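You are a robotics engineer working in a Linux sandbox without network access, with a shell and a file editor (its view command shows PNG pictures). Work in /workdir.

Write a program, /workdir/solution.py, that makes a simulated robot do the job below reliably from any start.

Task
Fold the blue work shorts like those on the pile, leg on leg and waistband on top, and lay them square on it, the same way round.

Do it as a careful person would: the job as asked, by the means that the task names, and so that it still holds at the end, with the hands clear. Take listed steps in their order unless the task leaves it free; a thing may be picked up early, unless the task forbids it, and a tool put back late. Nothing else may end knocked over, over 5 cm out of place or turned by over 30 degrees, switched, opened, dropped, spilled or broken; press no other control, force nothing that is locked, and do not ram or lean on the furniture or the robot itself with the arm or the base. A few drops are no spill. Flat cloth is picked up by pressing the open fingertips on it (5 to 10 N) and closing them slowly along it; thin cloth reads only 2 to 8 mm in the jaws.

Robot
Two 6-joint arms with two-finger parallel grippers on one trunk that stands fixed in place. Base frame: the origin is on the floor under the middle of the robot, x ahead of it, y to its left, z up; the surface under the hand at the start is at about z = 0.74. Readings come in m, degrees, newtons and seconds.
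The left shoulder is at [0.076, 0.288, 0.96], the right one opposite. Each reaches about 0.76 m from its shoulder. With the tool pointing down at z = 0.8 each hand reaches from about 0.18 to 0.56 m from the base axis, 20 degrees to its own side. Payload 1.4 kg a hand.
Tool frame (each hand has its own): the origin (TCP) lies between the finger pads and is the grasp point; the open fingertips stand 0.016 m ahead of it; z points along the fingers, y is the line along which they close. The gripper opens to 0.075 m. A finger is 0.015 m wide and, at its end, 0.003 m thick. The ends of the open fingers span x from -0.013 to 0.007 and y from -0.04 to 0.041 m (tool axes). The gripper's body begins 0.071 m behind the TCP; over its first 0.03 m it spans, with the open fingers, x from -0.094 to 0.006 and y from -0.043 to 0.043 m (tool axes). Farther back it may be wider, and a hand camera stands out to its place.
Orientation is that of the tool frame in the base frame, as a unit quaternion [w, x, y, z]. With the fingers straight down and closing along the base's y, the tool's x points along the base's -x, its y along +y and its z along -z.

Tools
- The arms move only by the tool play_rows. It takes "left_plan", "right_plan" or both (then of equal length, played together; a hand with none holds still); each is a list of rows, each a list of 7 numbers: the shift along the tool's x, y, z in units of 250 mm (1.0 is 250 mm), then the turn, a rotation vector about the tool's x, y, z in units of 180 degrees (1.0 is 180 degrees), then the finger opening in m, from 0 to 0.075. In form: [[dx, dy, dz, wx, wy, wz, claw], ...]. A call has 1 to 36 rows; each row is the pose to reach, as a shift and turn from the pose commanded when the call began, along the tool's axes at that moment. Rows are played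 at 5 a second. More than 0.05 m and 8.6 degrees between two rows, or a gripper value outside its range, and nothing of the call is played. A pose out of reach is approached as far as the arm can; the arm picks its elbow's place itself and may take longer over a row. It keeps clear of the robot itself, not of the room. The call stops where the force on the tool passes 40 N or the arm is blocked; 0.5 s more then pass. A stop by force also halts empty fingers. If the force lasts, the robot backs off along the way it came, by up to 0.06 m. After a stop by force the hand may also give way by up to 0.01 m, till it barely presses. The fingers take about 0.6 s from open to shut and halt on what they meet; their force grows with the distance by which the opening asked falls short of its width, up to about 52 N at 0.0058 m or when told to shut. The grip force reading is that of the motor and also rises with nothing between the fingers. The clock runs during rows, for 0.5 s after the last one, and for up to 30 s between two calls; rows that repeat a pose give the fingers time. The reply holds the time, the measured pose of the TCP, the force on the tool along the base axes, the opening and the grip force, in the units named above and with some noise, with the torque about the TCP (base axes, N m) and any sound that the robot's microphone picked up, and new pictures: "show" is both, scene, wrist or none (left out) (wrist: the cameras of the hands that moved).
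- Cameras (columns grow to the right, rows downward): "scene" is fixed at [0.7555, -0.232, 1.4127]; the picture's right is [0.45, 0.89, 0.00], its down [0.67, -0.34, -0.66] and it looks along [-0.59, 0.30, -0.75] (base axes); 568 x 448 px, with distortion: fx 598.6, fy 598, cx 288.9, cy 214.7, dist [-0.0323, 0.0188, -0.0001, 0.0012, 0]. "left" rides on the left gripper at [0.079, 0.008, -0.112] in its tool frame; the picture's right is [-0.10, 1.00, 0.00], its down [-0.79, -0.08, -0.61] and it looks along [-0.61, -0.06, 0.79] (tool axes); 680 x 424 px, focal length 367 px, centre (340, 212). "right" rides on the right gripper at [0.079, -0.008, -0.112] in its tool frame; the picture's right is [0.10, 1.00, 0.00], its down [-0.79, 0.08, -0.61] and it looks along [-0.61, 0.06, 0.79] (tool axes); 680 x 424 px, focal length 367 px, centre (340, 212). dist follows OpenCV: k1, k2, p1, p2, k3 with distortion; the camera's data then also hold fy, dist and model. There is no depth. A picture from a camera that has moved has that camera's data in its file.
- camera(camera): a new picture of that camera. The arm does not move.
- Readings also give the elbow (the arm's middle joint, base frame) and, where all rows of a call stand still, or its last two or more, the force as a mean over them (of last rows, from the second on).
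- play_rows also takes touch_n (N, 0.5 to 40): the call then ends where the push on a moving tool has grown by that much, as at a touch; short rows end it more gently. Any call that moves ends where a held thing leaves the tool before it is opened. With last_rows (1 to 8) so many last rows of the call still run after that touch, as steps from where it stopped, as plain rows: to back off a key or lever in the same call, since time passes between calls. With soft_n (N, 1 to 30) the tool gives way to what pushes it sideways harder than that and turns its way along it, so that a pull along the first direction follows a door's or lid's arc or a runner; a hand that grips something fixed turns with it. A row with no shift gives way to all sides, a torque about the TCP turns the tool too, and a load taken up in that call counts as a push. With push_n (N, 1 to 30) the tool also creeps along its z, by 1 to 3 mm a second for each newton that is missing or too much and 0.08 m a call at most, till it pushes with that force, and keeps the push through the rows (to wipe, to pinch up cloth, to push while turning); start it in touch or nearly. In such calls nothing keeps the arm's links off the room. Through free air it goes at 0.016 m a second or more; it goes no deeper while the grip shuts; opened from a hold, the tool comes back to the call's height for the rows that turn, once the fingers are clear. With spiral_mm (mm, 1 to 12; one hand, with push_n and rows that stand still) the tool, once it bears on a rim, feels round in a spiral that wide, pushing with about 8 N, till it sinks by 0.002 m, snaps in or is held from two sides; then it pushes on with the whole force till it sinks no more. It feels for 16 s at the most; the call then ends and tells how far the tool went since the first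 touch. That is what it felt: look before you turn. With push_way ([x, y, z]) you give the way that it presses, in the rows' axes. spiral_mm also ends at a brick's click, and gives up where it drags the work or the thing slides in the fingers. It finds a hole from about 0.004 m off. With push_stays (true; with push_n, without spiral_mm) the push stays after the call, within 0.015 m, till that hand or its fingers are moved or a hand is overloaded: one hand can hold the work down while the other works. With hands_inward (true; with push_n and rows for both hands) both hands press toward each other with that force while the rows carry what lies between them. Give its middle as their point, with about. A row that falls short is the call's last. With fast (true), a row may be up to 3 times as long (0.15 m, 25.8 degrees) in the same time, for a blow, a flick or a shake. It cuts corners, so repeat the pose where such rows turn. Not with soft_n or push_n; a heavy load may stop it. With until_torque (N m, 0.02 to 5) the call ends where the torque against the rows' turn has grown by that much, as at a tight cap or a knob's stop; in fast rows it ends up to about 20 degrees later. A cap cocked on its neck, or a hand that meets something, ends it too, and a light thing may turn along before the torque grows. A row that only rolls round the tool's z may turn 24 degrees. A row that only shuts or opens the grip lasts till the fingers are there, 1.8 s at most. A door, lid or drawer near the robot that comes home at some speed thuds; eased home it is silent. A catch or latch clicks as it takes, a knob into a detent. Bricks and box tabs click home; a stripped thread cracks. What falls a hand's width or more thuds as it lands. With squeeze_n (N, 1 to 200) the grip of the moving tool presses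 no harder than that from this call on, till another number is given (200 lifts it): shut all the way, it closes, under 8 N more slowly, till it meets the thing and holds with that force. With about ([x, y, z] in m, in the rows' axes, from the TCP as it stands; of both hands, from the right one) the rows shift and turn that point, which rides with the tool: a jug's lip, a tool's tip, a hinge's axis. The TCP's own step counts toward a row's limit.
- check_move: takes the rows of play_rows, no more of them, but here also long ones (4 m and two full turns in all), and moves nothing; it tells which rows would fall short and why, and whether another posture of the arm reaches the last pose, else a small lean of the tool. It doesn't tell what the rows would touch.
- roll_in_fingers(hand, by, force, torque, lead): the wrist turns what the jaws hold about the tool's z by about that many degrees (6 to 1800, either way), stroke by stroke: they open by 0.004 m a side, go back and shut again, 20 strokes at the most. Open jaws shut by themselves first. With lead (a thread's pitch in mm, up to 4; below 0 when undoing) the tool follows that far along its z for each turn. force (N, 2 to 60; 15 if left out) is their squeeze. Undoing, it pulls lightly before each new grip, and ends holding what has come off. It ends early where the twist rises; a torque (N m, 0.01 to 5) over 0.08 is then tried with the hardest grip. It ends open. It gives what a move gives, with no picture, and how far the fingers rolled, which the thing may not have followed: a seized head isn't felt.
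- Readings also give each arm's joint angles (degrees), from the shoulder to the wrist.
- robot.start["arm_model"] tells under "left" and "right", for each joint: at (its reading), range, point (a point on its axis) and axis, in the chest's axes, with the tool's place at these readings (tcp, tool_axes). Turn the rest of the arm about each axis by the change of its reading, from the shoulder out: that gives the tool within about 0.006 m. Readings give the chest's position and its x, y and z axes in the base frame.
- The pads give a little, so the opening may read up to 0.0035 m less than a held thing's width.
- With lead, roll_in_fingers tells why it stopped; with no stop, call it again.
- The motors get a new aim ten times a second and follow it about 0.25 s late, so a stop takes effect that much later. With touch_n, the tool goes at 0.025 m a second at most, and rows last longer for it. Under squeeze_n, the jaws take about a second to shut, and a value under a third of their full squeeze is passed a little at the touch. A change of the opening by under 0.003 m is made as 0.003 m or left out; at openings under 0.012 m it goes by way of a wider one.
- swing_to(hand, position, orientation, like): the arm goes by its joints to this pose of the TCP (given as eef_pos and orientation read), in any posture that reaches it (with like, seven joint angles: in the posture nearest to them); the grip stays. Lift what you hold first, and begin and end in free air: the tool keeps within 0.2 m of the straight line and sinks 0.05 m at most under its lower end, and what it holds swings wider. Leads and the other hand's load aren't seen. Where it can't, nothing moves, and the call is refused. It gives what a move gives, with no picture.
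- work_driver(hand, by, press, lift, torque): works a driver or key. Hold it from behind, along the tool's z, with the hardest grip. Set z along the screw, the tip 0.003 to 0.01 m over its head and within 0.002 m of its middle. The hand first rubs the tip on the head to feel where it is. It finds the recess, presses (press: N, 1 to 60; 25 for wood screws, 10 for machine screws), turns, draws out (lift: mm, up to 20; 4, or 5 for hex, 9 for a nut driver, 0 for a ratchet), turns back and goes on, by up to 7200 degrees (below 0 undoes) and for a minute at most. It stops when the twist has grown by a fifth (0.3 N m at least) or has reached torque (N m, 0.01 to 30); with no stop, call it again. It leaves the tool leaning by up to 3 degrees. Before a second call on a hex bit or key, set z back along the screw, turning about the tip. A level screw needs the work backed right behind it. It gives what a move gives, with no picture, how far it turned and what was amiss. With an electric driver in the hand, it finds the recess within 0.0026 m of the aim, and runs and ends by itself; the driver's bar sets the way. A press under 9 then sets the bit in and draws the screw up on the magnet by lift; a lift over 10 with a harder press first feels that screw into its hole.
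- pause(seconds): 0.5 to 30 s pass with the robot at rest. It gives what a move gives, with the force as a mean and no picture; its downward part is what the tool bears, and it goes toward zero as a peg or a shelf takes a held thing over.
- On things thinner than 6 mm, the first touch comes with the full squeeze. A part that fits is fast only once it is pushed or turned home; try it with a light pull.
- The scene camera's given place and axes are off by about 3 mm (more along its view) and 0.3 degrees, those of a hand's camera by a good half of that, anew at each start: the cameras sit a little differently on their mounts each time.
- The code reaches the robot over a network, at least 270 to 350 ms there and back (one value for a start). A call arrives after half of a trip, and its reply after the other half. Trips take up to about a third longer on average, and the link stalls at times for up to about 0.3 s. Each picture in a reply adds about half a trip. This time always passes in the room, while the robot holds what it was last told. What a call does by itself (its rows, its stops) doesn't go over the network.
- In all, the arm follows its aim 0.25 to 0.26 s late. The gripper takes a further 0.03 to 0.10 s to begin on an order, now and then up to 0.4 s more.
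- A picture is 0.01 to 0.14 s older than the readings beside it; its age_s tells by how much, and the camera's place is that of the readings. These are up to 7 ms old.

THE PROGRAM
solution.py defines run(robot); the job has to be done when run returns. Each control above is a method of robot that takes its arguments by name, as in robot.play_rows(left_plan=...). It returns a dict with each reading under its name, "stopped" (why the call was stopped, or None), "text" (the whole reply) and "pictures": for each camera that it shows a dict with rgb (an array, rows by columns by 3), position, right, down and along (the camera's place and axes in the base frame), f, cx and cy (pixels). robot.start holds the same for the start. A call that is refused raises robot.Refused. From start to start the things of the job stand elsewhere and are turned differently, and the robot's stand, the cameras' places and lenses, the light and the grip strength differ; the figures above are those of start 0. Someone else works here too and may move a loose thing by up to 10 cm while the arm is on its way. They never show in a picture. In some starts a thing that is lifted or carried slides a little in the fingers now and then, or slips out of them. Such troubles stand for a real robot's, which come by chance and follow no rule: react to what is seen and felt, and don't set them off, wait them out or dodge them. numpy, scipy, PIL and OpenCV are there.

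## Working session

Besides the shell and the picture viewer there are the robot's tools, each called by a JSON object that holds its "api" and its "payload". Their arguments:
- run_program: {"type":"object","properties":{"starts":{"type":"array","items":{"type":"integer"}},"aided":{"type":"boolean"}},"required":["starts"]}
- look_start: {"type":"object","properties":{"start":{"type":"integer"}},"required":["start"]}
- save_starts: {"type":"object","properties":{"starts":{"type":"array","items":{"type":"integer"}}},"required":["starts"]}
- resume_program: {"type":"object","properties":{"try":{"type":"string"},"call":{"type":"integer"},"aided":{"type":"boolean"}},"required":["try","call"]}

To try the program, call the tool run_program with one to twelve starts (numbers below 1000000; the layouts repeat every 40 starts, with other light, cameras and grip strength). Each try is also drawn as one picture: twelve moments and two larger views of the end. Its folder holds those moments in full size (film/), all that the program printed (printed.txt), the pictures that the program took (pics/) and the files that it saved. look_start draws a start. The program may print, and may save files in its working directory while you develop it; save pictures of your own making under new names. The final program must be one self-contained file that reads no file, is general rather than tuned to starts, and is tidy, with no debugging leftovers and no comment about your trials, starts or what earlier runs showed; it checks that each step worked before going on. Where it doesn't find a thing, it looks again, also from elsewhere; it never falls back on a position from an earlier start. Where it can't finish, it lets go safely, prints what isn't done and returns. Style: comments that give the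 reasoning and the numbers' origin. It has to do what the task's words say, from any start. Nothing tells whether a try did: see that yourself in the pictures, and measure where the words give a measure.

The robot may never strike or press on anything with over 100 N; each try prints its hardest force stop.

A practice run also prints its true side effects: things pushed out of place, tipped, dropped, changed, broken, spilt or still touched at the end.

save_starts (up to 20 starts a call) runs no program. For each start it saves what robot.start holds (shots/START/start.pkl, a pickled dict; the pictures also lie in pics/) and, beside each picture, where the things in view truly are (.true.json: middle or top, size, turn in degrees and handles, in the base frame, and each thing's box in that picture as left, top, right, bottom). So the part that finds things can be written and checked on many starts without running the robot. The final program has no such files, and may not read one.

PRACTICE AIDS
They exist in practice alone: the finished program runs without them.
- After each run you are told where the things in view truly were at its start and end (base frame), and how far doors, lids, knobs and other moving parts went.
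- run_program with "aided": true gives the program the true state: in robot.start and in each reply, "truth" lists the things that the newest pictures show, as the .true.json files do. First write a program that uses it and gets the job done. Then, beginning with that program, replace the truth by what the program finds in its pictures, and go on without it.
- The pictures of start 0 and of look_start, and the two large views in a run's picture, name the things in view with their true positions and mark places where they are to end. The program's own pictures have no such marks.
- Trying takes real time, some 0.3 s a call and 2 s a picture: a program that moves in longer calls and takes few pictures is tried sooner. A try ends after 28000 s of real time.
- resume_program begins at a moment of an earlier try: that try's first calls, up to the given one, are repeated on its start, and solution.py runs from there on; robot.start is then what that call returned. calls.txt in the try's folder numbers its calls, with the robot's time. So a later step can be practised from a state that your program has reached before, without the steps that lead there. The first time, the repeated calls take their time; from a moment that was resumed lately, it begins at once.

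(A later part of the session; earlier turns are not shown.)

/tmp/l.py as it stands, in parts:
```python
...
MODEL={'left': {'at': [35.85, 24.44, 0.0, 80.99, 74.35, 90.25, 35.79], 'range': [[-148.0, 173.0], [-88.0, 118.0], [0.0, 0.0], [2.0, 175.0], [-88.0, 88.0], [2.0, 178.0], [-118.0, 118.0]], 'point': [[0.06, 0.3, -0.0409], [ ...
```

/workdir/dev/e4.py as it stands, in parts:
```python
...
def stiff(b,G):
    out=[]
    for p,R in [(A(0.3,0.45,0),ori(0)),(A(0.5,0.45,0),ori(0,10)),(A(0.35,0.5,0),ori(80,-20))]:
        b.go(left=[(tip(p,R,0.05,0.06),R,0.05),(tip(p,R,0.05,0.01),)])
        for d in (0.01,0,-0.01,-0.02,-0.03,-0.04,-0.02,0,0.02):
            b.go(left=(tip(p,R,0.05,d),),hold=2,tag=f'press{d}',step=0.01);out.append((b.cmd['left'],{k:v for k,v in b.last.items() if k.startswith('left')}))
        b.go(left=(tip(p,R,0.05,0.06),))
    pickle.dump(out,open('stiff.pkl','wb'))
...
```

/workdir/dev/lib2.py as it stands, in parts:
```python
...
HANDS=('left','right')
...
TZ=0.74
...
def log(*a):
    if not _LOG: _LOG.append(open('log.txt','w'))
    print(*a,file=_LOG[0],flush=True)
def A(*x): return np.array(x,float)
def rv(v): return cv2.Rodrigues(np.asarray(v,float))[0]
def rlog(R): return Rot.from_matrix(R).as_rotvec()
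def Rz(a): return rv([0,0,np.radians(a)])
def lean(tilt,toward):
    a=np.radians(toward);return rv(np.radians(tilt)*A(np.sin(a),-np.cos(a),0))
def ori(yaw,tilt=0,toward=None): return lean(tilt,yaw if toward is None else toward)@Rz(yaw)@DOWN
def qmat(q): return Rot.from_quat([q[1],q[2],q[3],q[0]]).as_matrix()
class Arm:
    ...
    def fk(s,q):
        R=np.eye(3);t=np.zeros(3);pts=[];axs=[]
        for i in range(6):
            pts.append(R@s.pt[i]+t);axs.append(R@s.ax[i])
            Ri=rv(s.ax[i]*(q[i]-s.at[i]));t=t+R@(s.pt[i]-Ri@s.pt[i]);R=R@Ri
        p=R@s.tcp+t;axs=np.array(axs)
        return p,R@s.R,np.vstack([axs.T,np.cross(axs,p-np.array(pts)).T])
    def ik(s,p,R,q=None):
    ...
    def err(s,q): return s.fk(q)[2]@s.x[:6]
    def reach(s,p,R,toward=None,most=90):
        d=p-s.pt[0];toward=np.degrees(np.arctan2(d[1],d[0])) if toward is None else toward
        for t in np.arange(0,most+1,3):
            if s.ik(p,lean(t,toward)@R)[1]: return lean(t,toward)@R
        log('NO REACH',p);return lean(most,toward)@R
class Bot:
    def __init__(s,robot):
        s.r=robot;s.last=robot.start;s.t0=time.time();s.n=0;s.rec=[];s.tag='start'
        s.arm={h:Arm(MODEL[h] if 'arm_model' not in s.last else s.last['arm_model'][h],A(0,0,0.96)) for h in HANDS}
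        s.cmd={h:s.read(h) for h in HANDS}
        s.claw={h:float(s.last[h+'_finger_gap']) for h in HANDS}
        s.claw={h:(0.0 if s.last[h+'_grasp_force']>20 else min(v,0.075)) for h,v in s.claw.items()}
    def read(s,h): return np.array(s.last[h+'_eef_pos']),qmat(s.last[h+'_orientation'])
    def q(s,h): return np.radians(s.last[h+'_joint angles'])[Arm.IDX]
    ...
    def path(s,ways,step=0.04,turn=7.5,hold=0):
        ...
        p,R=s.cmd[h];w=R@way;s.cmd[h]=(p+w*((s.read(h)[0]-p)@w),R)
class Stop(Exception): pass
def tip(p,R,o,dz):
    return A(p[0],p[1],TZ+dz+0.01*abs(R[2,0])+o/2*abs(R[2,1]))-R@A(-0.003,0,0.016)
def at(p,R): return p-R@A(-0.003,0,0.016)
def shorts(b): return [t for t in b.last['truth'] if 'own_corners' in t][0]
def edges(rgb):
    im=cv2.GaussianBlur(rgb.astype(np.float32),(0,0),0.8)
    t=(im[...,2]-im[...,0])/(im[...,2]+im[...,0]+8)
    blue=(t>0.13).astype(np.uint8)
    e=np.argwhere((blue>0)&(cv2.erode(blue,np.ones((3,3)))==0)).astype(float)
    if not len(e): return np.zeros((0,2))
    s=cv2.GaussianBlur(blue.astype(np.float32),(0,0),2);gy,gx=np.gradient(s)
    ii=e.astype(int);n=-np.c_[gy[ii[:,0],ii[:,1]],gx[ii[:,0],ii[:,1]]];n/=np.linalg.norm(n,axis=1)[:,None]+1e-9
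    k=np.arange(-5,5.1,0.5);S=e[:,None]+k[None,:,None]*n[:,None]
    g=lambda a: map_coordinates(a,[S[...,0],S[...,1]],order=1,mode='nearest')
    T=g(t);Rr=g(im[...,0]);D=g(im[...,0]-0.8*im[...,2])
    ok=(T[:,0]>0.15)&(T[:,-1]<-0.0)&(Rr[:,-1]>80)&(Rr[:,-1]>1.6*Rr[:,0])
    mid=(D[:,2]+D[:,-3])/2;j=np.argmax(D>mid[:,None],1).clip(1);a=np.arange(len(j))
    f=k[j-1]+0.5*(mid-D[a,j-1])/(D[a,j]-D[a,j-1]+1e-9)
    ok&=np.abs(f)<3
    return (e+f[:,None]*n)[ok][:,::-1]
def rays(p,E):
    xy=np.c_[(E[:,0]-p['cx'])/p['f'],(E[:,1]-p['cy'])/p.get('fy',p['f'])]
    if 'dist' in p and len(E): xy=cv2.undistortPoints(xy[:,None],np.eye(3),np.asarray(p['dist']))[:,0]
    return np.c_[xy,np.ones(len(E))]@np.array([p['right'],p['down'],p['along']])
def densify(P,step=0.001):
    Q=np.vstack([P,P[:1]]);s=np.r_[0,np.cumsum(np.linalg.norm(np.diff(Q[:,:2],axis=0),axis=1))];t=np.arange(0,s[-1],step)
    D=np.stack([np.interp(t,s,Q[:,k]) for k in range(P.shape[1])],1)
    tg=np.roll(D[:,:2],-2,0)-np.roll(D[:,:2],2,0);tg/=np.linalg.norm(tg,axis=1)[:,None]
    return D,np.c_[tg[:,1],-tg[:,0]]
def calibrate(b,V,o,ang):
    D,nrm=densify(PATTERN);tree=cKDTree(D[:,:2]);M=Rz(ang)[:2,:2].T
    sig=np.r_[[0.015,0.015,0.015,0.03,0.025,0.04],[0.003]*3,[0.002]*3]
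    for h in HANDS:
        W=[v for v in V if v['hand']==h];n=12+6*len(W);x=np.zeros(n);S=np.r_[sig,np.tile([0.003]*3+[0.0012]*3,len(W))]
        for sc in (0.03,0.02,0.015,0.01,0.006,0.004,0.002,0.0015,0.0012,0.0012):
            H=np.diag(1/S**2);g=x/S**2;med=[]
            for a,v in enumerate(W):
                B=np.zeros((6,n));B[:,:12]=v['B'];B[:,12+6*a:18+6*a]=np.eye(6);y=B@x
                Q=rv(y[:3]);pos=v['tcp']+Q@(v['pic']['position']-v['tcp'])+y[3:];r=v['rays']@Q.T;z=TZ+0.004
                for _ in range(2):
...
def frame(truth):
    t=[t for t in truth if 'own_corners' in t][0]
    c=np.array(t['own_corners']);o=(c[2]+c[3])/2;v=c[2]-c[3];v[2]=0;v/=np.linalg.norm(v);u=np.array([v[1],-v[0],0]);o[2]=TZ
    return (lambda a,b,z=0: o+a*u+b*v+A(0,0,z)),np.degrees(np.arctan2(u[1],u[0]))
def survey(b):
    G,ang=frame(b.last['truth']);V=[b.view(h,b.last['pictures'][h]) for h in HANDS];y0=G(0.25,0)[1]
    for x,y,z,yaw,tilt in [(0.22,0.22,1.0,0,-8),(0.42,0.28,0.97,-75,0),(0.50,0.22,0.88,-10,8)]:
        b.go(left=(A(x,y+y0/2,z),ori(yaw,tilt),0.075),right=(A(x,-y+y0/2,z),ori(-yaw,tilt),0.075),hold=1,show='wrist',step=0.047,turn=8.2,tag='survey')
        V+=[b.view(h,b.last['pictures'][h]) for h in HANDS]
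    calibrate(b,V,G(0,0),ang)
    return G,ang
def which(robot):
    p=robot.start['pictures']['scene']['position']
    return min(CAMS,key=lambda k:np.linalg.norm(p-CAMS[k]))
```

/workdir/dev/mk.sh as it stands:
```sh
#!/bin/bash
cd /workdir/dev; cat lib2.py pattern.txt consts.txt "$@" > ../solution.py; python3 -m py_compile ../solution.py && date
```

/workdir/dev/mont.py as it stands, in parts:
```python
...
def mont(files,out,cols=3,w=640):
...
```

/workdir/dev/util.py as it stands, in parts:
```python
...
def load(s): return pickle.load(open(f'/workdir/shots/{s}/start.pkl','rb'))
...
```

View /workdir/pics/m.jpg

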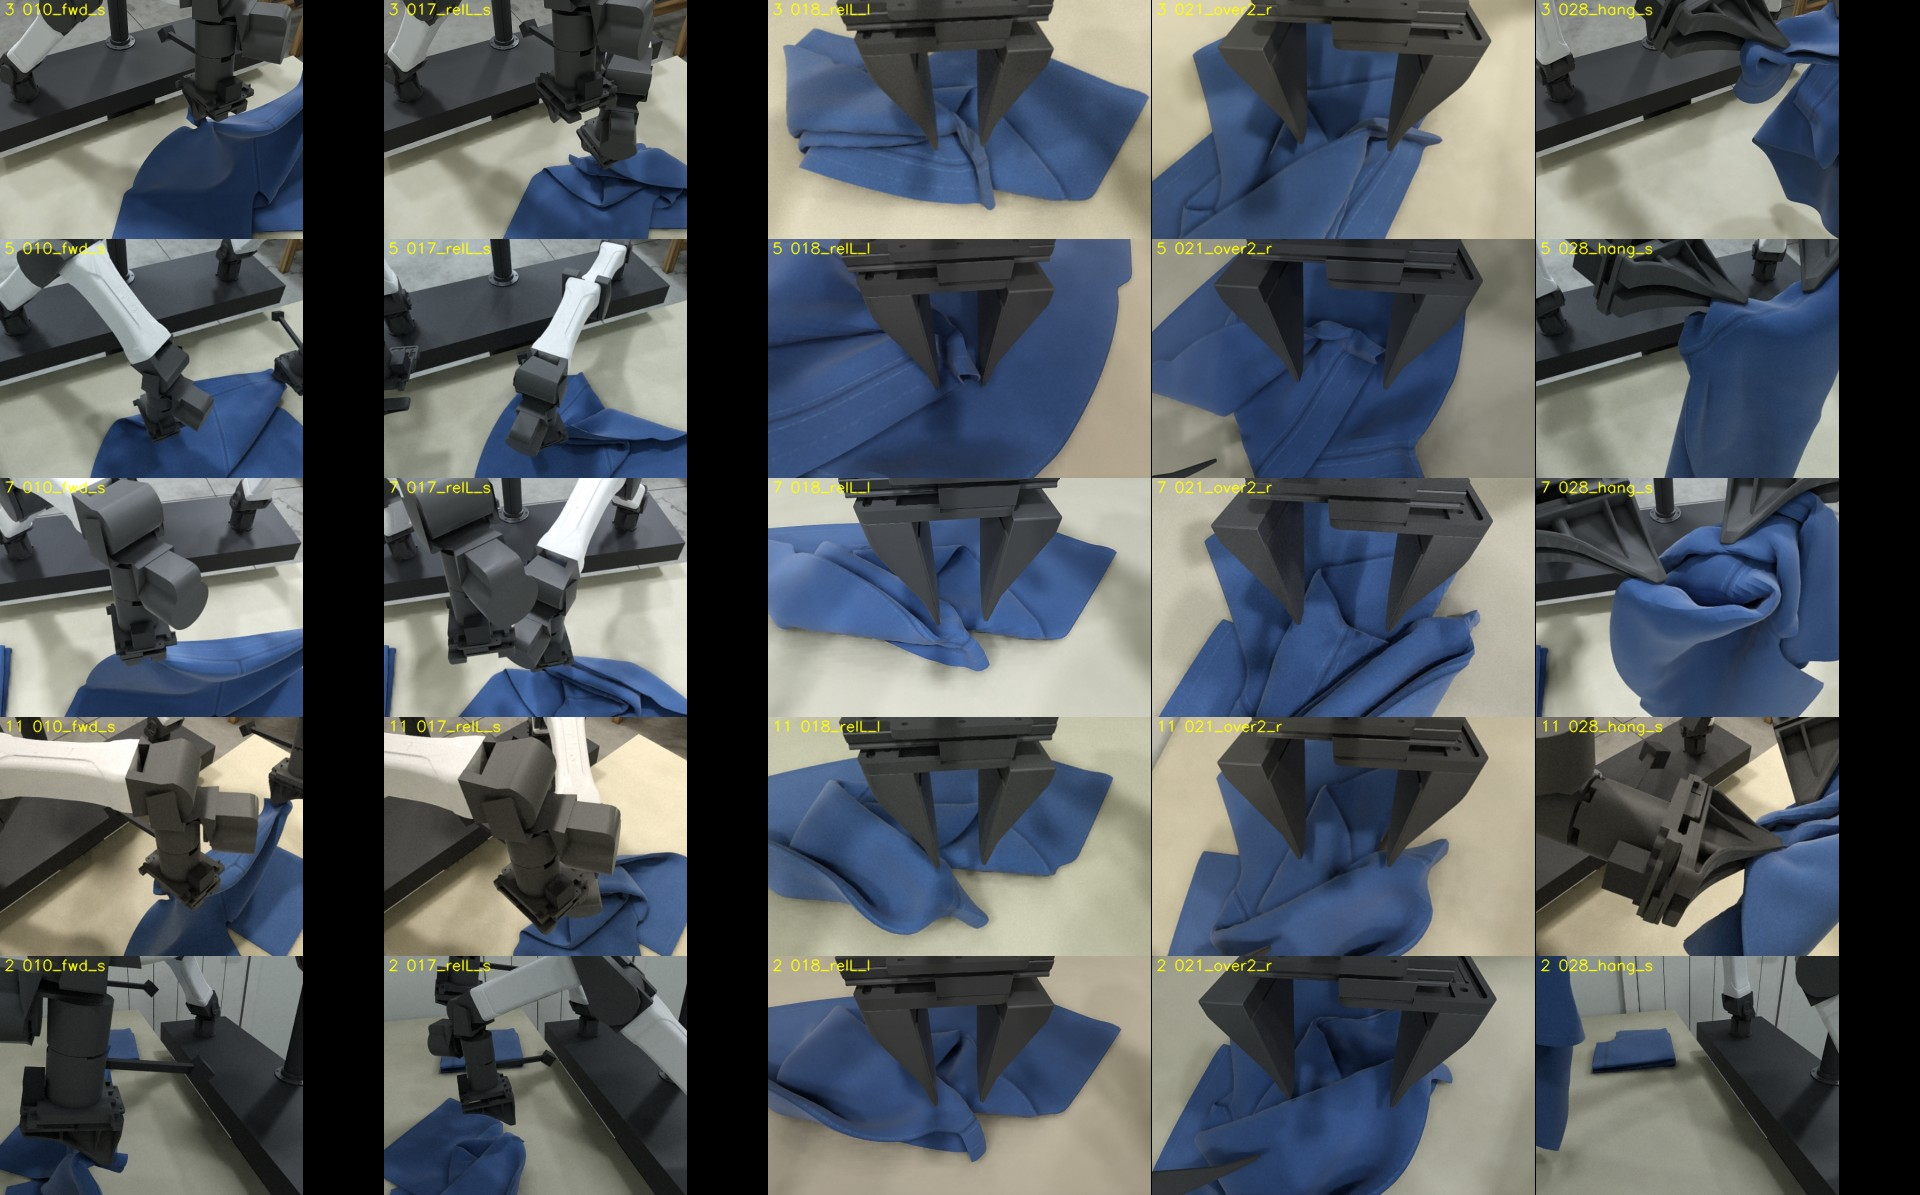

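```bash
cd /workdir/dev; cat lib2.py pattern.txt consts.txt > /tmp/l.py; cd /tmp; cat > t2.py <<'E'
from l import *
arm=Arm(MODEL['left'],A(0,0,0.96));arm.lo[2]=0.05
D=pickle.load(open('/workdir/runs/007_start16/stiff.pkl','rb'))
for (p,R),L in D:
    q=np.radians(L['left_joint angles'])[Arm.IDX]
    pr,Rr=np.array(L['left_eef_pos']),qmat(L['left_orientation'])
    J=arm.fk(q)[2];e=np.r_[rlog(Rr@R.T),pr-p];dq=np.linalg.solve(J,e)
    tau=J.T@np.r_[L['left_torque'],L['left_wrist_force']]
    print((e[3:]*1000).round(),L['left_wrist_force'],'dq',np.degrees(dq).round(2),'tau',tau.round(2))
E
python3 t2.py; cd /workdir; grep -h -E "pinch|lift" runs/007_start{0,3,7,11,13,6,2}/log.txt | cut -c1-130 | awk '{print $2,$3,$(NF-7),$(NF-6),$(NF-5),$(NF-4)}' | head -0; for s in 0 3 7 11 13 6 2; do echo $s $(grep -h -E "pinch|lift" runs/007_start$s/log.txt | grep -o "gap=[0-9.]*" | tr '\n' ' '); done; cd dev; python3 mont.py 007 0,3,7,11,13,6 4 400 '00[89]_lift_?' 2>/dev/null; python3 - <<'E'
import glob,sys
sys.path.insert(0,'/workdir/dev')
from mont import mont
fs=[]
for s in (0,3,7,11,13,6): fs+=sorted(glob.glob(f'/workdir/runs/007_start{s}/s00[89]_lift_?.pkl'))
mont(fs,'/workdir/pics/m.jpg',4,400)
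E
```

```text
[ 3. -1.  1.] [0.3, 0.0, 0.7] dq [ 0.35 -0.06 -0.26 -0.01 -0.06  0.54] tau [ 0.03 -0.21 -0.18 -0.01 -0.01  0.01]
[ 1. -1.  1.] [-0.7, 0.6, 0.6] dq [ 0.31 -0.32  0.07  0.11  0.04  0.37] tau [-0.26 -0.06  0.1   0.13  0.17 -0.01]
[ 1. -1.  8.] [-0.6, -0.6, 6.9] dq [ 0.31 -1.53 -0.09  1.4  -0.02  0.34] tau [ 0.03 -1.65 -0.53  0.44  0.26  0.05]
[ 1. -1. 18.] [-2.5, -1.7, 15.0] dq [ 0.35 -3.14 -0.44  3.42  0.13  0.36] tau [-0.02 -3.2  -0.49  1.39  0.28  0.11]
[ 1. -1. 27.] [-1.5, -4.2, 22.9] dq [ 0.34 -4.21 -1.58  6.29  0.34  0.46] tau [ 0.78 -5.32 -1.42  1.71  0.17  0.16]
[ 1. -1. 36.] [-2.2, -4.9, 31.8] dq [ 0.46 -5.24 -2.46  8.89  0.54  0.45] tau [ 0.88 -7.78 -2.37  2.04  0.47  0.16]
[ 1. -1. 18.] [1.5, 0.5, 15.3] dq [ 0.48 -2.42 -1.44  4.55  0.51  0.54] tau [ 0.12 -4.07 -2.31  0.51 -0.06 -0.06]
[-3. -1. -1.] [1.0, 1.2, -0.1] dq [ 0.06  0.39 -0.04  0.54  0.36  0.19] tau [-0.16 -0.24 -0.58 -0.32  0.11 -0.02]
[-2. -2. -1.] [-0.5, -0.6, -0.4] dq [ 0.24 -0.1   0.55 -0.14  0.26  0.09] tau [ 0.09  0.24  0.36  0.16 -0.05 -0.  ]
[2. 3. 3.] [0.6, -0.4, 0.5] dq [-0.14 -0.09 -0.63  0.43  0.25 -0.21] tau [ 0.29 -0.25 -0.22 -0.06 -0.09 -0.01]
[1. 2. 4.] [0.4, 0.7, 0.2] dq [-0.1  -0.29 -0.33  0.39  0.13 -0.18] tau [-0.24 -0.21 -0.26 -0.15  0.12 -0.04]
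[1. 3. 7.] [0.6, 1.1, 4.4] dq [-0.24 -0.66 -0.61  0.95  0.07 -0.22] tau [-0.36 -2.06 -1.25 -0.15  0.06 -0.05]
[ 1.  3. 17.] [-1.1, 0.2, 6.7] dq [-0.26 -1.68 -1.04  2.43  0.05 -0.27] tau [-0.24 -2.66 -1.07  0.34 -0.02  0.  ]
[ 1.  2. 27.] [-5.5, -0.8, 9.6] dq [-0.18 -2.66 -1.58  4.08  0.09 -0.21] tau [-0.43 -2.97 -0.07  1.49  0.02 -0.  ]
[ 2.  2. 36.] [-5.3, -2.8, 14.3] dq [-0.19 -3.28 -2.73  6.23  0.07 -0.24] tau [ 0.41 -5.03 -1.03  1.55  0.07  0.08]
[ 2.  2. 17.] [-0.4, 0.3, 8.3] dq [-0.09 -1.09 -2.22  3.61  0.21 -0.19] tau [-0.14 -3.49 -1.64  0.21  0.12 -0.06]
[ 1.  3. -2.] [2.3, 0.3, -0.3] dq [-0.19  0.72 -0.96  0.34  0.1  -0.31] tau [ 0.23 -0.33 -0.74 -0.56 -0.02 -0.03]
[-3.  1. -4.] [0.8, 0.1, -0.8] dq [-0.18  0.54  0.06  0.04  0.01 -0.33] tau [ 0.03  0.18 -0.11 -0.22 -0.    0.04]
[0. 1. 4.] [1.0, 0.6, 0.3] dq [ 0.07 -0.46 -0.24  0.41  0.38 -0.27] tau [ 0.04 -0.27 -0.38 -0.17 -0.03  0.05]
[-1.  0.  3.] [-0.1, -0.9, -0.2] dq [ 0.06 -0.86  0.58 -0.12  0.34 -0.13] tau [ 0.25  0.18  0.24  0.11 -0.08 -0.01]
[-0.  1.  8.] [-0.2, -1.6, 2.4] dq [ 0.03 -1.28  0.24  0.67  0.34 -0.18] tau [ 0.43 -0.52  0.19  0.53 -0.16  0.03]
[-0.  1. 17.] [-0.6, -1.1, 6.2] dq [ 0.02 -1.95 -0.67  2.74  0.36 -0.18] tau [ 0.24 -1.79 -0.25  0.9  -0.15 -0.01]
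[ 1.  2. 26.] [-2.0, -0.4, 10.0] dq [-0.03 -2.77 -1.31  4.36  0.12 -0.14] tau [-0.2  -2.86 -0.41  1.48 -0.03 -0.09]
[ 1.  1. 36.] [-0.5, 1.1, 13.7] dq [-0.37 -3.75 -1.55  5.85 -0.75 -0.19] tau [-0.31 -4.44 -1.46  1.5  -0.22 -0.03]
[ 1.  1. 17.] [1.5, 3.8, 6.4] dq [-0.39 -1.33 -1.4   3.29 -0.78 -0.24] tau [-0.71 -2.75 -1.88 -0.01  0.06  0.03]
[ 1. -2. -1.] [1.8, 2.1, -0.5] dq [-0.01  0.32 -0.   -0.15 -0.69 -0.17] tau [-0.27 -0.38 -0.9  -0.63  0.01  0.09]
[-1. -2. -2.] [1.0, -0.5, -0.1] dq [-0.16  0.05  0.59 -0.35 -0.45 -0.15] tau [ 0.33 -0.08 -0.16 -0.14 -0.18  0.05]
0 gap=0.0 gap=0.0061 gap=0.0 gap=0.0025
3 gap=0.0084 gap=0.0063 gap=0.0082 gap=0.0063 gap=0.0283 gap=0.0302 gap=0.0103 gap=0.0078
7 gap=0.0046 gap=0.0053 gap=0.003 gap=0.0051 gap=0.0086 gap=0.0024 gap=0.0082 gap=0.0022
11 gap=0.0081 gap=0.0084 gap=0.0045 gap=0.0072 gap=0.0078 gap=0.0087 gap=0.0072 gap=0.0084
13 gap=0.0082 gap=0.0063 gap=0.008 gap=0.0061 gap=0.0074 gap=0.007 gap=0.0072 gap=0.0061
6 gap=0.0021 gap=0.0084 gap=0.0021 gap=0.0082 gap=0.0071 gap=0.0103 gap=0.0067 gap=0.0103
2 gap=0.0049 gap=0.0072 gap=0.0049 gap=0.0072 gap=0.0139 gap=0.0116 gap=0.013 gap=0.011
```

View /workdir/pics/m.jpg

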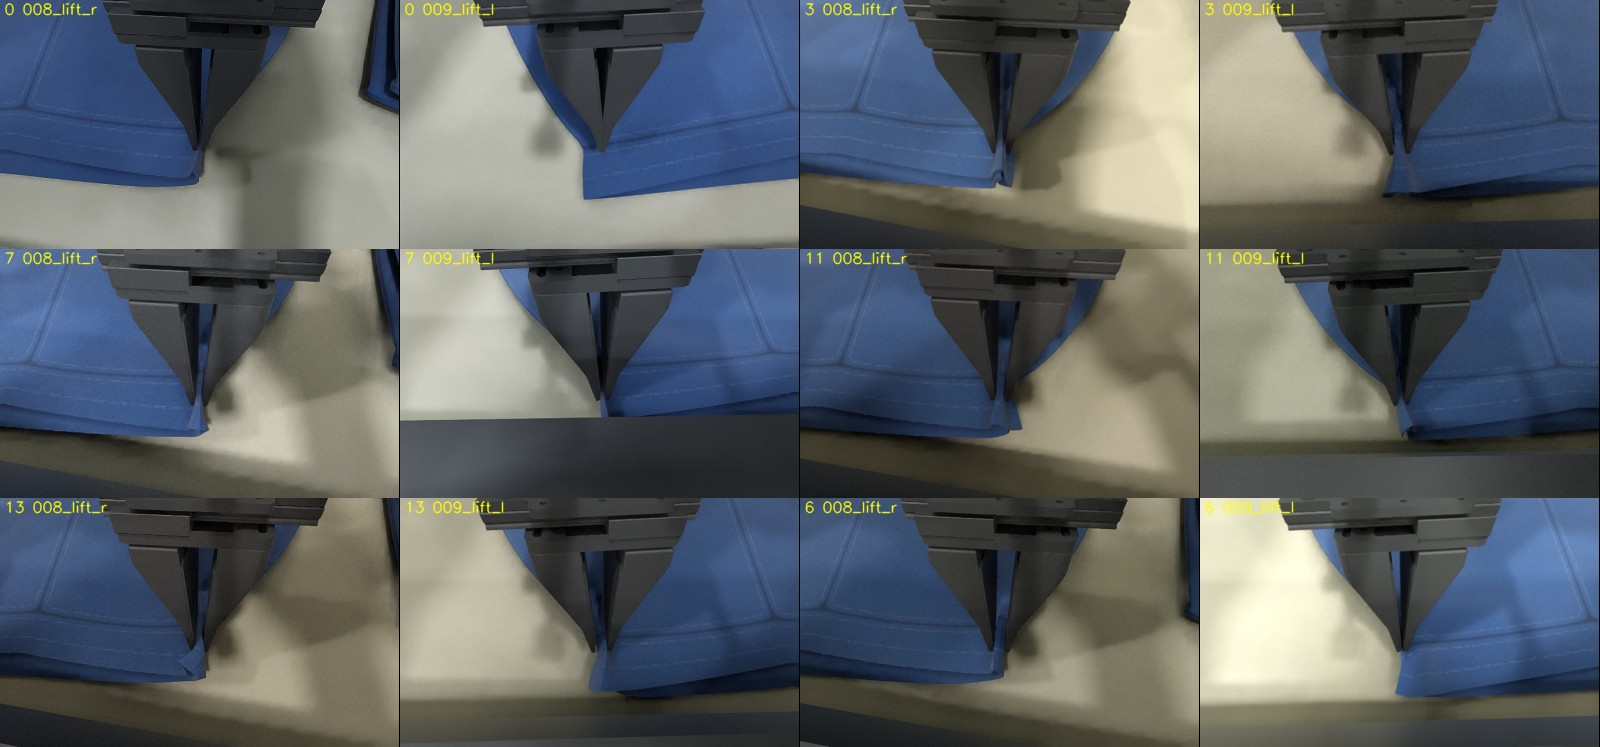

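```bash
cd /workdir/dev; python3 - <<'E'
s=open('lib2.py').read()
a=s.index("class Bot:");b=s.index("def edges(")
new='''class Stop(Exception): pass
TIP=A(-0.003,0,0.016)
STIFF=A(80,80,80,11,11,11)
ZERO=np.zeros(3)
SIDE=dict(left=1,right=-1)
def low(R,o=0): return 0.01*abs(R[2,0])+o/2*abs(R[2,1])
def on(p,R,o,dz): return A(p[0],p[1],TZ+dz+low(R,o))
def shorts(b): return [t for t in b.last['truth'] if 'own_corners' in t][0]
class Bot:
    """goal[h]=(fingertip point, R, opening, force on the cloth), all true; cmd[h] is the robot's own commanded TCP pose"""
    def __init__(s,robot):
        s.r=robot;s.last=robot.start;s.t0=time.time();s.n=0;s.tag='start'
        s.arm={h:Arm(MODEL[h] if 'arm_model' not in s.last else s.last['arm_model'][h],A(0,0,0.96)) for h in HANDS}
        s.cmd={};s.goal={}
        for h in HANDS: s.sync(h,0.0 if s.last[h+'_grasp_force']>20 else min(float(s.last[h+'_finger_gap']),0.075))
    def sync(s,h,o=None):
        s.cmd[h]=s.read(h);s.goal[h]=(*s.true(h),s.goal[h][2] if o is None else o,ZERO)
    def read(s,h): return np.array(s.last[h+'_eef_pos']),qmat(s.last[h+'_orientation'])
    def q(s,h): return np.radians(s.last[h+'_joint angles'])[Arm.IDX]
    def true(s,h):
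        p,R=s.read(h);e=s.arm[h].err(s.q(h));R=rv(e[:3])@R;return p+e[3:]+R@TIP,R
    def gap(s,h): return s.last[h+'_finger_gap']
    def rep(s,tag,hands=HANDS):
        L=s.last;o=f"[{L['clock']:.1f}|{time.time()-s.t0:.0f}] {tag}"
        for h in hands:
            p,R=s.true(h);g=s.goal[h]
            o+=f" |{h[0]} {(p*1000).round().astype(int)} e{((p-g[0])*1000).round().astype(int)} r{np.degrees(np.linalg.norm(rlog(R@g[1].T))):.0f} F{np.round(L[h+'_wrist_force']).astype(int)} g{s.gap(h)*1000:.1f} q{np.degrees(s.q(h)).round().astype(int)}"
        log(' '.join(o.split()))
        for t in L.get('truth',[]):
            if 'own_corners' in t and t['lies_open']<1:
                f=lambda c:' '.join(f'{v*1000:.0f}' for v in c);c=t['own_corners']
                log(f"     T HR({f(c[0])}) HL({f(c[1])}) WL({f(c[2])}) WR({f(c[3])}) N({f(t['neck'])}) top {t['top_z']} open {t['lies_open']}")
    def rows(s,h,poses):
        p0,R0=s.cmd[h]
        return [list(map(float,np.r_[R0.T@(p-p0)/0.25,rlog(R0.T@R)/np.pi,c])) for p,R,c in poses]
    def toread(s,h,goals):
        q=s.q(h);out=[];arm=s.arm[h]
        for p,R,c,F in goals:
            p=p-R@TIP;q,_=arm.ik(p,R,q);J=arm.fk(q)[2]
            e=J@(J.T@np.r_[np.cross(R@TIP,F),F]/STIFF-arm.x[:6]);out.append((p+e[3:],rv(e[:3])@R,c))
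        return out
    def play(s,paths,**kw):
        cmd={h:s.toread(h,v) for h,v in paths.items()}
        n=len(next(iter(paths.values())));show=kw.pop('show',None)
        for i in range(0,n,36):
            part={h:v[i:i+36] for h,v in cmd.items()}
            if show and i+36>=n: kw['show']=show
            s.last=s.r.play_rows(**{h+'_plan':s.rows(h,v) for h,v in part.items()},**kw);s.keep(s.last)
            for h,v in part.items(): s.cmd[h]=v[-1][:2];s.goal[h]=paths[h][i+len(v)-1]
            short=[l for l in s.last['text'].split('\\n') if 'out of reach' in l]
            if s.last['stopped'] or short:
                log('STOP',(s.last['stopped'] or '')[:90],short)
                for h in part: s.sync(h)
                return False
        return True
    def keep(s,r):
        for c,p in r.get('pictures',{}).items():
            p['read']={k:v for k,v in s.last.items() if k not in('pictures','text','arm_model')};p['cam']=c
            p['x']={h:s.arm[h].x.copy() for h in HANDS};p['true']=s.fixed(c,p)
            pickle.dump(p,open(f's{s.n:03d}_{s.tag}_{c[0]}.pkl','wb'));s.n+=1
    def fixed(s,h,pic):
        out={k:v for k,v in pic.items() if k not in('read','x')}
        if h=='scene': return out
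        y=s.lever(h,pic)@s.arm[h].x;Q=rv(y[:3]);p=s.read(h)[0]
        out['position']=p+Q@(pic['position']-p)+y[3:]
        for k in ('right','down','along'): out[k]=Q@pic[k]
        return out
    def path(s,ways,step=0.04,turn=7.5,hold=0):
        out={h:[] for h in ways};cur={h:s.goal[h] for h in ways}
        for k in range(len(next(iter(ways.values())))):
            nxt={}
            for h in ways:
                w=list(ways[h][k])+[None]*4
                nxt[h]=tuple(cur[h][i] if w[i] is None else w[i] for i in range(4))
            n=1
            for h in ways:
                a,b=cur[h],nxt[h];t=np.linalg.norm(rlog(a[1].T@b[1]));f=np.linalg.norm(b[3]-a[3])
                n=max(n,int(np.ceil(max((np.linalg.norm(b[0]-a[0])+0.016*t+0.004*f)/step,(np.degrees(t)+0.8*f)/turn))))
            for h in ways:
                a,b=cur[h],nxt[h];w=rlog(a[1].T@b[1])
                for i in range(1,n+1):
                    t=i/n;out[h].append((a[0]+(b[0]-a[0])*t,a[1]@rv(w*t),a[2]+(b[2]-a[2])*t,a[3]+(b[3]-a[3])*t))
            cur=nxt
        for h in ways: out[h]+=[out[h][-1]]*hold
        return out
    def go(s,tag='go',step=0.04,turn=7.5,hold=0,left=None,right=None,must=False,**kw):
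        ways={h:(w if isinstance(w,list) else [w]) for h,w in (('left',left),('right',right)) if w is not None}
        s.tag=tag;ok=s.play(s.path(ways,step,turn,hold),**kw);s.rep(tag,list(ways))
        if must and not ok: raise Stop(tag)
        return ok
    def snap(s,*cams):
        out=[]
        for c in cams:
            r=s.r.camera(camera=c);s.keep(r);out.append(r['pictures'][c])
        return out
    def lever(s,h,pic):
        p,R=s.read(h);B=np.zeros((6,12));B[:,:6]=s.arm[h].fk(s.q(h))[2]
        B[:3,6:9]=R;B[3:,6:9]=np.cross(R.T,p-pic['position']).T;B[3:,9:]=R
        return B
    def view(s,h,pic): return dict(hand=h,pic=pic,rays=rays(pic,edges(pic['rgb'])[::4]),tcp=s.read(h)[0],B=s.lever(h,pic))
    def free(s,tag='',**ways):
        P=s.path({h:(w if isinstance(w,list) else [w]) for h,w in ways.items()},0.1,30)
        t=s.r.check_move(**{h+'_plan':s.rows(h,s.toread(h,v)) for h,v in P.items()})['text'];log('check',tag,t[:150].replace('\\n',' '));return 'short' not in t
    def pinch(s,force=8,n=6,thick=0.003,lift=0.03,**T):
        F=A(0,0,-force);W={}
        for h,(p,R,o,d) in T.items():
            W[h]=[(on(p,R,o,0.025),R,o,ZERO),(on(p,R,o,thick),),(None,None,None,F),()]
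        s.go('press',step=0.02,must=True,**W)
        s.go('pinch',must=True,**{h:[(on(p+d*k,R,o*(1-k),thick),R,o*(1-k)) for k in np.arange(1,n+1)/n]+[()] for h,(p,R,o,d) in T.items()})
        s.go('lift',step=0.02,show='wrist',must=True,**{h:[(None,None,None,ZERO),(s.goal[h][0]+A(0,0,lift),)] for h in T})
'''
s=s[:a]+new+s[b:]
s=s.replace("""        b.go(left=(A(x,y+y0/2,z),ori(yaw,tilt),0.075),right=(A(x,-y+y0/2,z),ori(-yaw,tilt),0.075),hold=1,show='wrist',step=0.047,turn=8.2,tag='survey')""",
"""        b.go('survey',left=(A(x,y+y0/2,z-0.016),ori(yaw,tilt),0.075),right=(A(x,-y+y0/2,z-0.016),ori(-yaw,tilt),0.075),hold=1,show='wrist',step=0.047,turn=8.2)""")
s=s.replace("    calibrate(b,V,G(0,0),ang)\n","    calibrate(b,V,G(0,0),ang)\n    for h in HANDS: b.goal[h]=(*b.true(h),*b.goal[h][2:])\n")
s=s.replace("""            if s.ik(p,lean(t,toward)@R)[1]: return lean(t,toward)@R""","""            Q=lean(t,toward)@R
            if s.ik(p-Q@TIP,Q)[1]: return Q""")
open('lib2.py','w').write(s)
E
cat > e5.py <<'E'
def Gat(o,ang): 
    Q=Rz(ang);return lambda u,v,z=0: A(o[0],o[1],TZ+z)+Q@A(u,v,0)
def slide(b,G,ang,o,f=3,pts=((0.33,0.19),(0.30,-0.10))):
    G2=Gat(o,0);W={};W2={};W3={}
    for h,(u,v) in zip(HANDS,pts):
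        p,e=G(u,v),G2(u,v);d=(e-p)/np.linalg.norm(e-p);arm=b.arm[h]
        R=arm.reach(p+A(0,0,0.03),ori(ang),ang);R2=arm.reach(e+A(0,0,0.03),ori(0),0)
        W[h]=[(on(p,R,0.06,0.05),R,0.06),(on(p,R,0.06,0.02),)]
        W2[h]=[(on(p,R,0.06,0.003),),(None,None,None,A(0,0,-f)),(None,None,None,A(0,0,-f)+0.3*f*d),(on(e,R2,0.06,0.003),R2),(None,None,None,A(0,0,-f))]
        W3[h]=[(None,None,None,ZERO),(on(e,R2,0.06,0.04),)]
    b.go('overS',must=True,**W);b.go('slide',step=0.02,must=True,**W2);b.go('up',step=0.03,**W3)
    c=np.array(shorts(b)['own_corners']);log('corners',c.ravel());return frame(b.last['truth'])
VIEW=(A(0.36,-0.33,0.95),ori(80,5),0.075)
def fold_corner(b,G,ang,inset=0.02,op=0.04,hgt=0.6,over=0.0):
    R=ori(ang,-5);p=G(0.022,0.196-inset)
    b.go('over',left=(on(p,R,op,0.05),R,op),right=VIEW,show='both')
    b.pinch(left=(p,R,op,G(0,-op/2)-G(0,0)))
    r=0.196-inset-op/2-0.005+over;arm=b.arm['left']
    W=[G(0.022,r*np.cos(a),0.014+hgt*r*np.sin(a)) for a in np.radians([30,60,90,120,150,180])]
    b.go('fold',step=0.03,left=[(p,arm.reach(p,R)) for p in W],show='both',hold=1);b.snap('right')
    p=b.goal['left'][0];v=G(0,1)-G(0,0);R=arm.reach(p-0.06*v+A(0,0,0.05),b.goal['left'][1])
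    b.go('relL',step=0.025,left=[(p-0.012*v,None,0.03),(),(p-0.05*v+A(0,0,0.004),R),(p-0.05*v+A(0,0,0.07),)])
def fold_centre(b,G,ang,op=0.075,u=0.03,hgt=0.21,to=0.17,force=8):
    R=ori(ang,-5);p=G(u,0);arm=b.arm['left']
    b.go('over',left=(on(p,R,op,0.05),R,op),right=VIEW,show='both')
    b.pinch(left=(p,R,op,ZERO),force=force,n=8)
    W=[G(u+0.02,-0.04,0.12),G(u+0.04,-0.05,hgt)];b.go('high',step=0.03,left=[(p,arm.reach(p,R)) for p in W],show='both');b.snap('right')
    W=[G(u+0.03,0.03,hgt*0.7),G(u,to-0.04,0.05),G(u,to,0.016)];b.go('fold',step=0.03,left=[(p,arm.reach(p,R)) for p in W],show='both');b.snap('right')
    p=b.goal['left'][0];v=G(0,1)-G(0,0)
    b.go('relL',step=0.025,left=[(p+0.012*v,None,0.03),(),(p+0.05*v+A(0,0,0.004),),(p+0.05*v+A(0,0,0.07),)])
def look(b,tag,x=0.36,y=0.0):
    b.go(tag,left=(A(x,y+0.28,0.95),ori(-80,3),0.075),right=(A(x,y-0.3,0.95),ori(80,3),0.075),show='both')
def grip_ori(s,yaw,out,hinge):
    y=s*yaw;R=ori(y,-out if yaw>0 else out)
    return R@rv([np.radians(hinge)*np.sign(R[0,1]*1)*-np.sign(R[0,1])*np.sign(R[0,1])*-1*0,0,0]) if 0 else lean(hinge,np.degrees(np.arctan2(*(R[:2,1]*np.sign(R[0,1]))[::-1])))@R
def band_grip(b,op=0.05,depth=0.03,hinge=5,yaw=60,out=22,ins=0.03):
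    t=shorts(b);c=np.array(t['own_corners']);n=np.array(t['neck']);r=(c[2]+c[3])/2;r[0]=max(c[2][0],c[3][0]);r[1]=max(c[2][1],c[3][1])
    n=n+A(0.008,0,0);v=n-r;v[2]=0;v/=np.linalg.norm(v);u=A(v[1],-v[0],0);a=np.degrees(np.arctan2(u[1],u[0]))
    if abs(a)>35 or np.linalg.norm(n-r)<0.13: raise Stop('bad band')
    P={'left':n-ins*v+depth*u,'right':r+ins*v+depth*u}
    for dy in (0,-10,-20):
        R={h:Rz(a)@grip_ori(s,yaw+dy*np.sign(yaw),out,hinge) for h,s in SIDE.items()}
        if b.free((yaw,dy),**{h:[(on(P[h],R[h],op,0.06)+A(0,0.04*s,0),R[h],op),(on(P[h],R[h],op,0.0),)] for h,s in SIDE.items()}): break
    b.go('over2',**{h:(on(P[h],R[h],op,0.06)+A(0,0.02*s,0),R[h],op) for h,s in SIDE.items()},show='both',must=True)
    b.pinch(thick=0.005,**{h:(P[h],R[h],op,ZERO) for h in HANDS})
    return {h:Rz(-a)@R[h] for h in HANDS}
def hang_fold(b,R,roll=0,xh=0.52,yc=-0.0,spin=0):
    l,r=b.goal['left'][0],b.goal['right'][0];D=np.linalg.norm(l-r)+0.005;log('D',D);m=(l+r)/2
    def two(x,z,f,roll=0,y=yc,k=0):
        Q=rv([np.radians(roll),0,0]);o={}
        for h,s in SIDE.items():
            Rh=Q@lean(f,0)@R[h]@rv([0,0,-np.radians(s*spin*k)]);o[h]=(A(x,y,TZ+z)+Q@A(0,s*D/2,0),Rh)
        return o
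    def run(W,tag,**kw): b.go(tag,**{h:[w[h] for w in W] for h in HANDS},**kw)
    run([two(m[0]+0.04,0.15,10,0,m[1]),two(0.44,0.3,40,roll/2)],'up1',step=0.04,show='both')
    run([two(xh,0.48,80,roll)],'hang',step=0.04,hold=4,show='both')
    run([two(xh,0.45,78,roll),two(xh-0.1,0.36,50,roll/2,k=0.3),two(xh-0.22,0.23,20,k=0.5)],'lay',step=0.03,show='both')
    run([two(xh-0.14,0.20,15,k=0.7),two(xh-0.02,0.10,20,k=1),two(xh+0.02,0.025,20,k=1)],'fold2',step=0.03,show='both')
    b.go('rel2',step=0.02,**{h:[(b.goal[h][0]+A(0.012,0,0),None,0.03),(),(b.goal[h][0]+A(0.03,0,0.005),),(b.goal[h][0]+A(0.03,0.03*s,0.08),)] for h,s in SIDE.items()})
    look(b,'end',0.4,yc)
def run(robot):
    k=which(robot);b=Bot(robot);G,ang=survey(b)
    C,M=fold_corner,fold_centre
    V={0:(3,C,dict(),dict(),0),3:(4,C,dict(hgt=0.3),dict(yaw=-135,out=25),8),5:(2,C,dict(hgt=0.9,inset=0.012),dict(op=0.07,depth=0.035),8),
       7:(3,M,dict(),dict(),8),11:(5,M,dict(op=0.06,force=10),dict(op=0.06,depth=0.02,hinge=10),0),13:(3,M,dict(u=0.05,hgt=0.17),dict(yaw=-135,out=25),8),
       6:(3,C,dict(inset=0.025,hgt=0.45,over=0.01),dict(op=0.06,depth=0.02,hinge=10),4),2:(3,M,dict(u=0.02,hgt=0.25,to=0.2),dict(op=0.07,depth=0.035),4)}[k]
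    try:
        G,ang=slide(b,G,ang,(0.29,0.08 if V[1] is C else -0.04),V[0]);V[1](b,G,ang,**V[2]);look(b,'half')
        R=band_grip(b,**V[3]);hang_fold(b,R,V[4],spin=70 if V[3].get('yaw',60)<0 else 0)
    except Stop as e: log('stopped',e)
E
./mk.sh e5.py; cd /workdir; python3 - <<'E'
import sys;sys.path.insert(0,'/workdir')
from solution import *
arm={h:Arm(MODEL[h],A(0,0,0.96)) for h in HANDS}
for yaw,spin in ((60,0),(-135,70)):
  R=grip_ori(1,yaw,25,5);print(R.round(2))
  for x,z,f,k in ((0.32,0,0,0),(0.44,0.3,40,0),(0.52,0.48,80,0),(0.42,0.36,50,.3),(0.3,0.23,20,.5),(0.54,0.025,20,1)):
    Q=lean(f,0)@R@rv([0,0,-np.radians(spin*k)]);q,ok=arm['left'].ik(A(x,0.07,TZ+z)-Q@TIP,Q);print(ok,np.degrees(q).round())
E
```

```text
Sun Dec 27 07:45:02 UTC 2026
[[-0.49 -0.86 -0.14]
 [-0.77  0.5  -0.41]
 [ 0.42 -0.09 -0.9 ]]
True [ 22.  38. 120.  20.  65.  81.]
True [21.  6. 93. 44. 78. 75.]
True [21.  4. 79. 24. 86. 64.]
True [24. -3. 94. 44. 83. 75.]
True [ 28.  -7. 117.  49.  74.  86.]
True [15. 57. 73. 33. 70. 72.]
[[ 0.67  0.7  -0.24]
 [ 0.61 -0.7  -0.35]
 [-0.42  0.09 -0.9 ]]
True [  35.   33.  118.   29.   65. -102.]
True [  35.    6.   91.   51.   86. -108.]
False [  34.    3.   84.   27.  100. -115.]
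True [ 40.   1.  87.  53.  94. -86.]
True [ 43.  -0. 104.  58.  78. -60.]
True [ 23.  64.  53.  51.  73. -45.]
```

{"api": "run_program", "payload": {"starts": [0,3,5,7,11,13,6,2], "aided": true}}

```text
start 0: the program ran to its end; ended at 78 s after 25 calls; force stops 0; side effects: none; picture: runs/008_start0/film.png
truly, at the start (base frame, m): blue work shorts middle [0.476, -0.05, 0.743], its own corners (two of the hem, then the upper outer ends) [[0.735, -0.35, 0.746], [0.691, 0.283, 0.746], [0.221, 0.131, 0.747], [0.249, -0.261, 0.751]], the middle of its top edge [0.235, -0.067, 0.742], 100% lying open; folded blue shorts middle [0.446, -0.565, 0.764], turned -101.0 degrees; folded blue shorts middle [0.431, -0.554, 0.748], turned -104.0 degrees
truly, at the end (base frame, m): blue work shorts middle [0.455, 0.048, 0.759], its own corners (two of the hem, then the upper outer ends) [[0.541, -0.005, 0.742], [0.575, 0.062, 0.755], [0.593, -0.076, 0.766], [0.352, 0.073, 0.794]], the middle of its top edge [0.542, 0.042, 0.791], 24% lying open; folded blue shorts middle [0.446, -0.565, 0.764], turned -101.0 degrees; folded blue shorts middle [0.431, -0.554, 0.748], turned -104.0 degrees

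start 3: the program ran to its end; ended at 47 s after 19 calls; force stops 0; side effects: work shorts is still touched; picture: runs/008_start3/film.png
truly, at the start (base frame, m): blue work shorts middle [0.426, -0.1, 0.743], its own corners (two of the hem, then the upper outer ends) [[0.685, -0.4, 0.746], [0.641, 0.233, 0.746], [0.171, 0.081, 0.747], [0.199, -0.311, 0.751]], the middle of its top edge [0.185, -0.117, 0.742], 100% lying open; folded blue shorts middle [0.398, -0.614, 0.764], turned -81.0 degrees; folded blue shorts middle [0.381, -0.613, 0.748], turned -84.0 degrees
truly, at the end (base frame, m): blue work shorts middle [0.497, -0.003, 0.745], its own corners (two of the hem, then the upper outer ends) [[0.764, -0.24, 0.744], [0.536, 0.314, 0.742], [0.339, -0.092, 0.748], [0.294, -0.141, 0.749]], the middle of its top edge [0.294, 0.041, 0.744], 72% lying open

start 5: the program ran to its end; ended at 77 s after 25 calls; force stops 0; side effects: none; picture: runs/008_start5/film.png
truly, at the start (base frame, m): blue work shorts middle [0.426, -0.05, 0.743], its own corners (two of the hem, then the upper outer ends) [[0.685, -0.35, 0.746], [0.641, 0.283, 0.746], [0.171, 0.131, 0.747], [0.199, -0.261, 0.751]], the middle of its top edge [0.185, -0.067, 0.742], 100% lying open; folded blue shorts middle [0.382, -0.572, 0.764], turned -75.0 degrees; folded blue shorts middle [0.363, -0.568, 0.748], turned -77.0 degrees
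truly, at the end (base frame, m): blue work shorts middle [0.465, 0.053, 0.764], its own corners (two of the hem, then the upper outer ends) [[0.563, 0.108, 0.742], [0.33, 0.063, 0.748], [0.547, -0.088, 0.769], [0.414, -0.034, 0.794]], the middle of its top edge [0.513, 0.06, 0.779], 20% lying open; folded blue shorts middle [0.363, -0.568, 0.748], turned -77.0 degrees

start 7: the program ran to its end; ended at 88 s after 27 calls; force stops 0; side effects: none; picture: runs/008_start7/film.png
truly, at the start (base frame, m): blue work shorts middle [0.426, 0.0, 0.743], its own corners (two of the hem, then the upper outer ends) [[0.685, -0.3, 0.746], [0.641, 0.333, 0.746], [0.171, 0.181, 0.747], [0.199, -0.211, 0.751]], the middle of its top edge [0.185, -0.017, 0.742], 100% lying open; folded blue shorts middle [0.412, -0.501, 0.764], turned -89.0 degrees; folded blue shorts middle [0.392, -0.504, 0.748], turned -91.0 degrees
truly, at the end (base frame, m): blue work shorts middle [0.456, 0.025, 0.758], its own corners (two of the hem, then the upper outer ends) [[0.546, -0.125, 0.746], [0.584, 0.15, 0.742], [0.391, -0.012, 0.767], [0.49, -0.059, 0.806]], the middle of its top edge [0.541, 0.065, 0.787], 31% lying open; folded blue shorts middle [0.412, -0.501, 0.764], turned -89.0 degrees; folded blue shorts middle [0.392, -0.504, 0.748], turned -91.0 degrees

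start 11: the program ran to its end; ended at 84 s after 27 calls; force stops 0; side effects: none; picture: runs/008_start11/film.png
truly, at the start (base frame, m): blue work shorts middle [0.426, 0.05, 0.743], its own corners (two of the hem, then the upper outer ends) [[0.685, -0.25, 0.746], [0.641, 0.383, 0.746], [0.171, 0.231, 0.747], [0.199, -0.161, 0.751]], the middle of its top edge [0.185, 0.033, 0.742], 100% lying open; folded blue shorts middle [0.333, -0.494, 0.764], turned -89.0 degrees; folded blue shorts middle [0.313, -0.497, 0.748], turned -92.0 degrees
truly, at the end (base frame, m): blue work shorts middle [0.452, 0.031, 0.758], its own corners (two of the hem, then the upper outer ends) [[0.519, -0.145, 0.745], [0.545, 0.194, 0.745], [0.409, -0.011, 0.757], [0.507, -0.079, 0.802]], the middle of its top edge [0.555, 0.056, 0.78], 32% lying open; folded blue shorts middle [0.313, -0.497, 0.748], turned -92.0 degrees

start 13: the program ran to its end; ended at 82 s after 29 calls; force stops 0; side effects: none; picture: runs/008_start13/film.png
truly, at the start (base frame, m): blue work shorts middle [0.426, 0.0, 0.743], its own corners (two of the hem, then the upper outer ends) [[0.685, -0.3, 0.746], [0.641, 0.333, 0.746], [0.171, 0.181, 0.747], [0.199, -0.211, 0.751]], the middle of its top edge [0.185, -0.017, 0.742], 100% lying open; folded blue shorts middle [0.4, -0.506, 0.764], turned -89.0 degrees; folded blue shorts middle [0.38, -0.509, 0.748], turned -92.0 degrees
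truly, at the end (base frame, m): blue work shorts middle [0.45, -0.005, 0.755], its own corners (two of the hem, then the upper outer ends) [[0.501, -0.156, 0.741], [0.631, 0.185, 0.745], [0.346, 0.019, 0.795], [0.483, -0.051, 0.777]], the middle of its top edge [0.403, 0.01, 0.765], 37% lying open; folded blue shorts middle [0.4, -0.506, 0.764], turned -89.0 degrees; folded blue shorts middle [0.38, -0.509, 0.748], turned -92.0 degrees

start 6: the program ran to its end; ended at 75 s after 25 calls; force stops 0; side effects: none; picture: runs/008_start6/film.png
truly, at the start (base frame, m): blue work shorts middle [0.426, 0.0, 0.743], its own corners (two of the hem, then the upper outer ends) [[0.685, -0.3, 0.746], [0.641, 0.333, 0.746], [0.171, 0.181, 0.747], [0.199, -0.211, 0.751]], the middle of its top edge [0.185, -0.017, 0.742], 100% lying open; folded blue shorts middle [0.388, -0.521, 0.764], turned -95.0 degrees; folded blue shorts middle [0.369, -0.514, 0.748], turned -98.0 degrees
truly, at the end (base frame, m): blue work shorts middle [0.469, 0.049, 0.759], its own corners (two of the hem, then the upper outer ends) [[0.562, -0.006, 0.742], [0.566, 0.065, 0.748], [0.565, -0.067, 0.805], [0.392, 0.061, 0.805]], the middle of its top edge [0.545, 0.062, 0.787], 22% lying open; folded blue shorts middle [0.388, -0.521, 0.764], turned -95.0 degrees; folded blue shorts middle [0.369, -0.514, 0.748], turned -98.0 degrees

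start 2: the program ran to its end; ended at 87 s after 29 calls; force stops 0; side effects: none; picture: runs/008_start2/film.png
truly, at the start (base frame, m): blue work shorts middle [0.426, 0.0, 0.743], its own corners (two of the hem, then the upper outer ends) [[0.685, -0.3, 0.746], [0.641, 0.333, 0.746], [0.171, 0.181, 0.747], [0.199, -0.211, 0.751]], the middle of its top edge [0.185, -0.017, 0.742], 100% lying open; folded blue shorts middle [0.376, -0.523, 0.764], turned -94.0 degrees; folded blue shorts middle [0.356, -0.518, 0.748], turned -97.0 degrees
truly, at the end (base frame, m): blue work shorts middle [0.458, 0.008, 0.752], its own corners (two of the hem, then the upper outer ends) [[0.486, -0.153, 0.741], [0.468, 0.161, 0.742], [0.441, -0.037, 0.771], [0.512, -0.069, 0.753]], the middle of its top edge [0.527, 0.057, 0.782], 34% lying open; folded blue shorts middle [0.376, -0.523, 0.764], turned -94.0 degrees; folded blue shorts middle [0.356, -0.518, 0.748], turned -97.0 degrees
```

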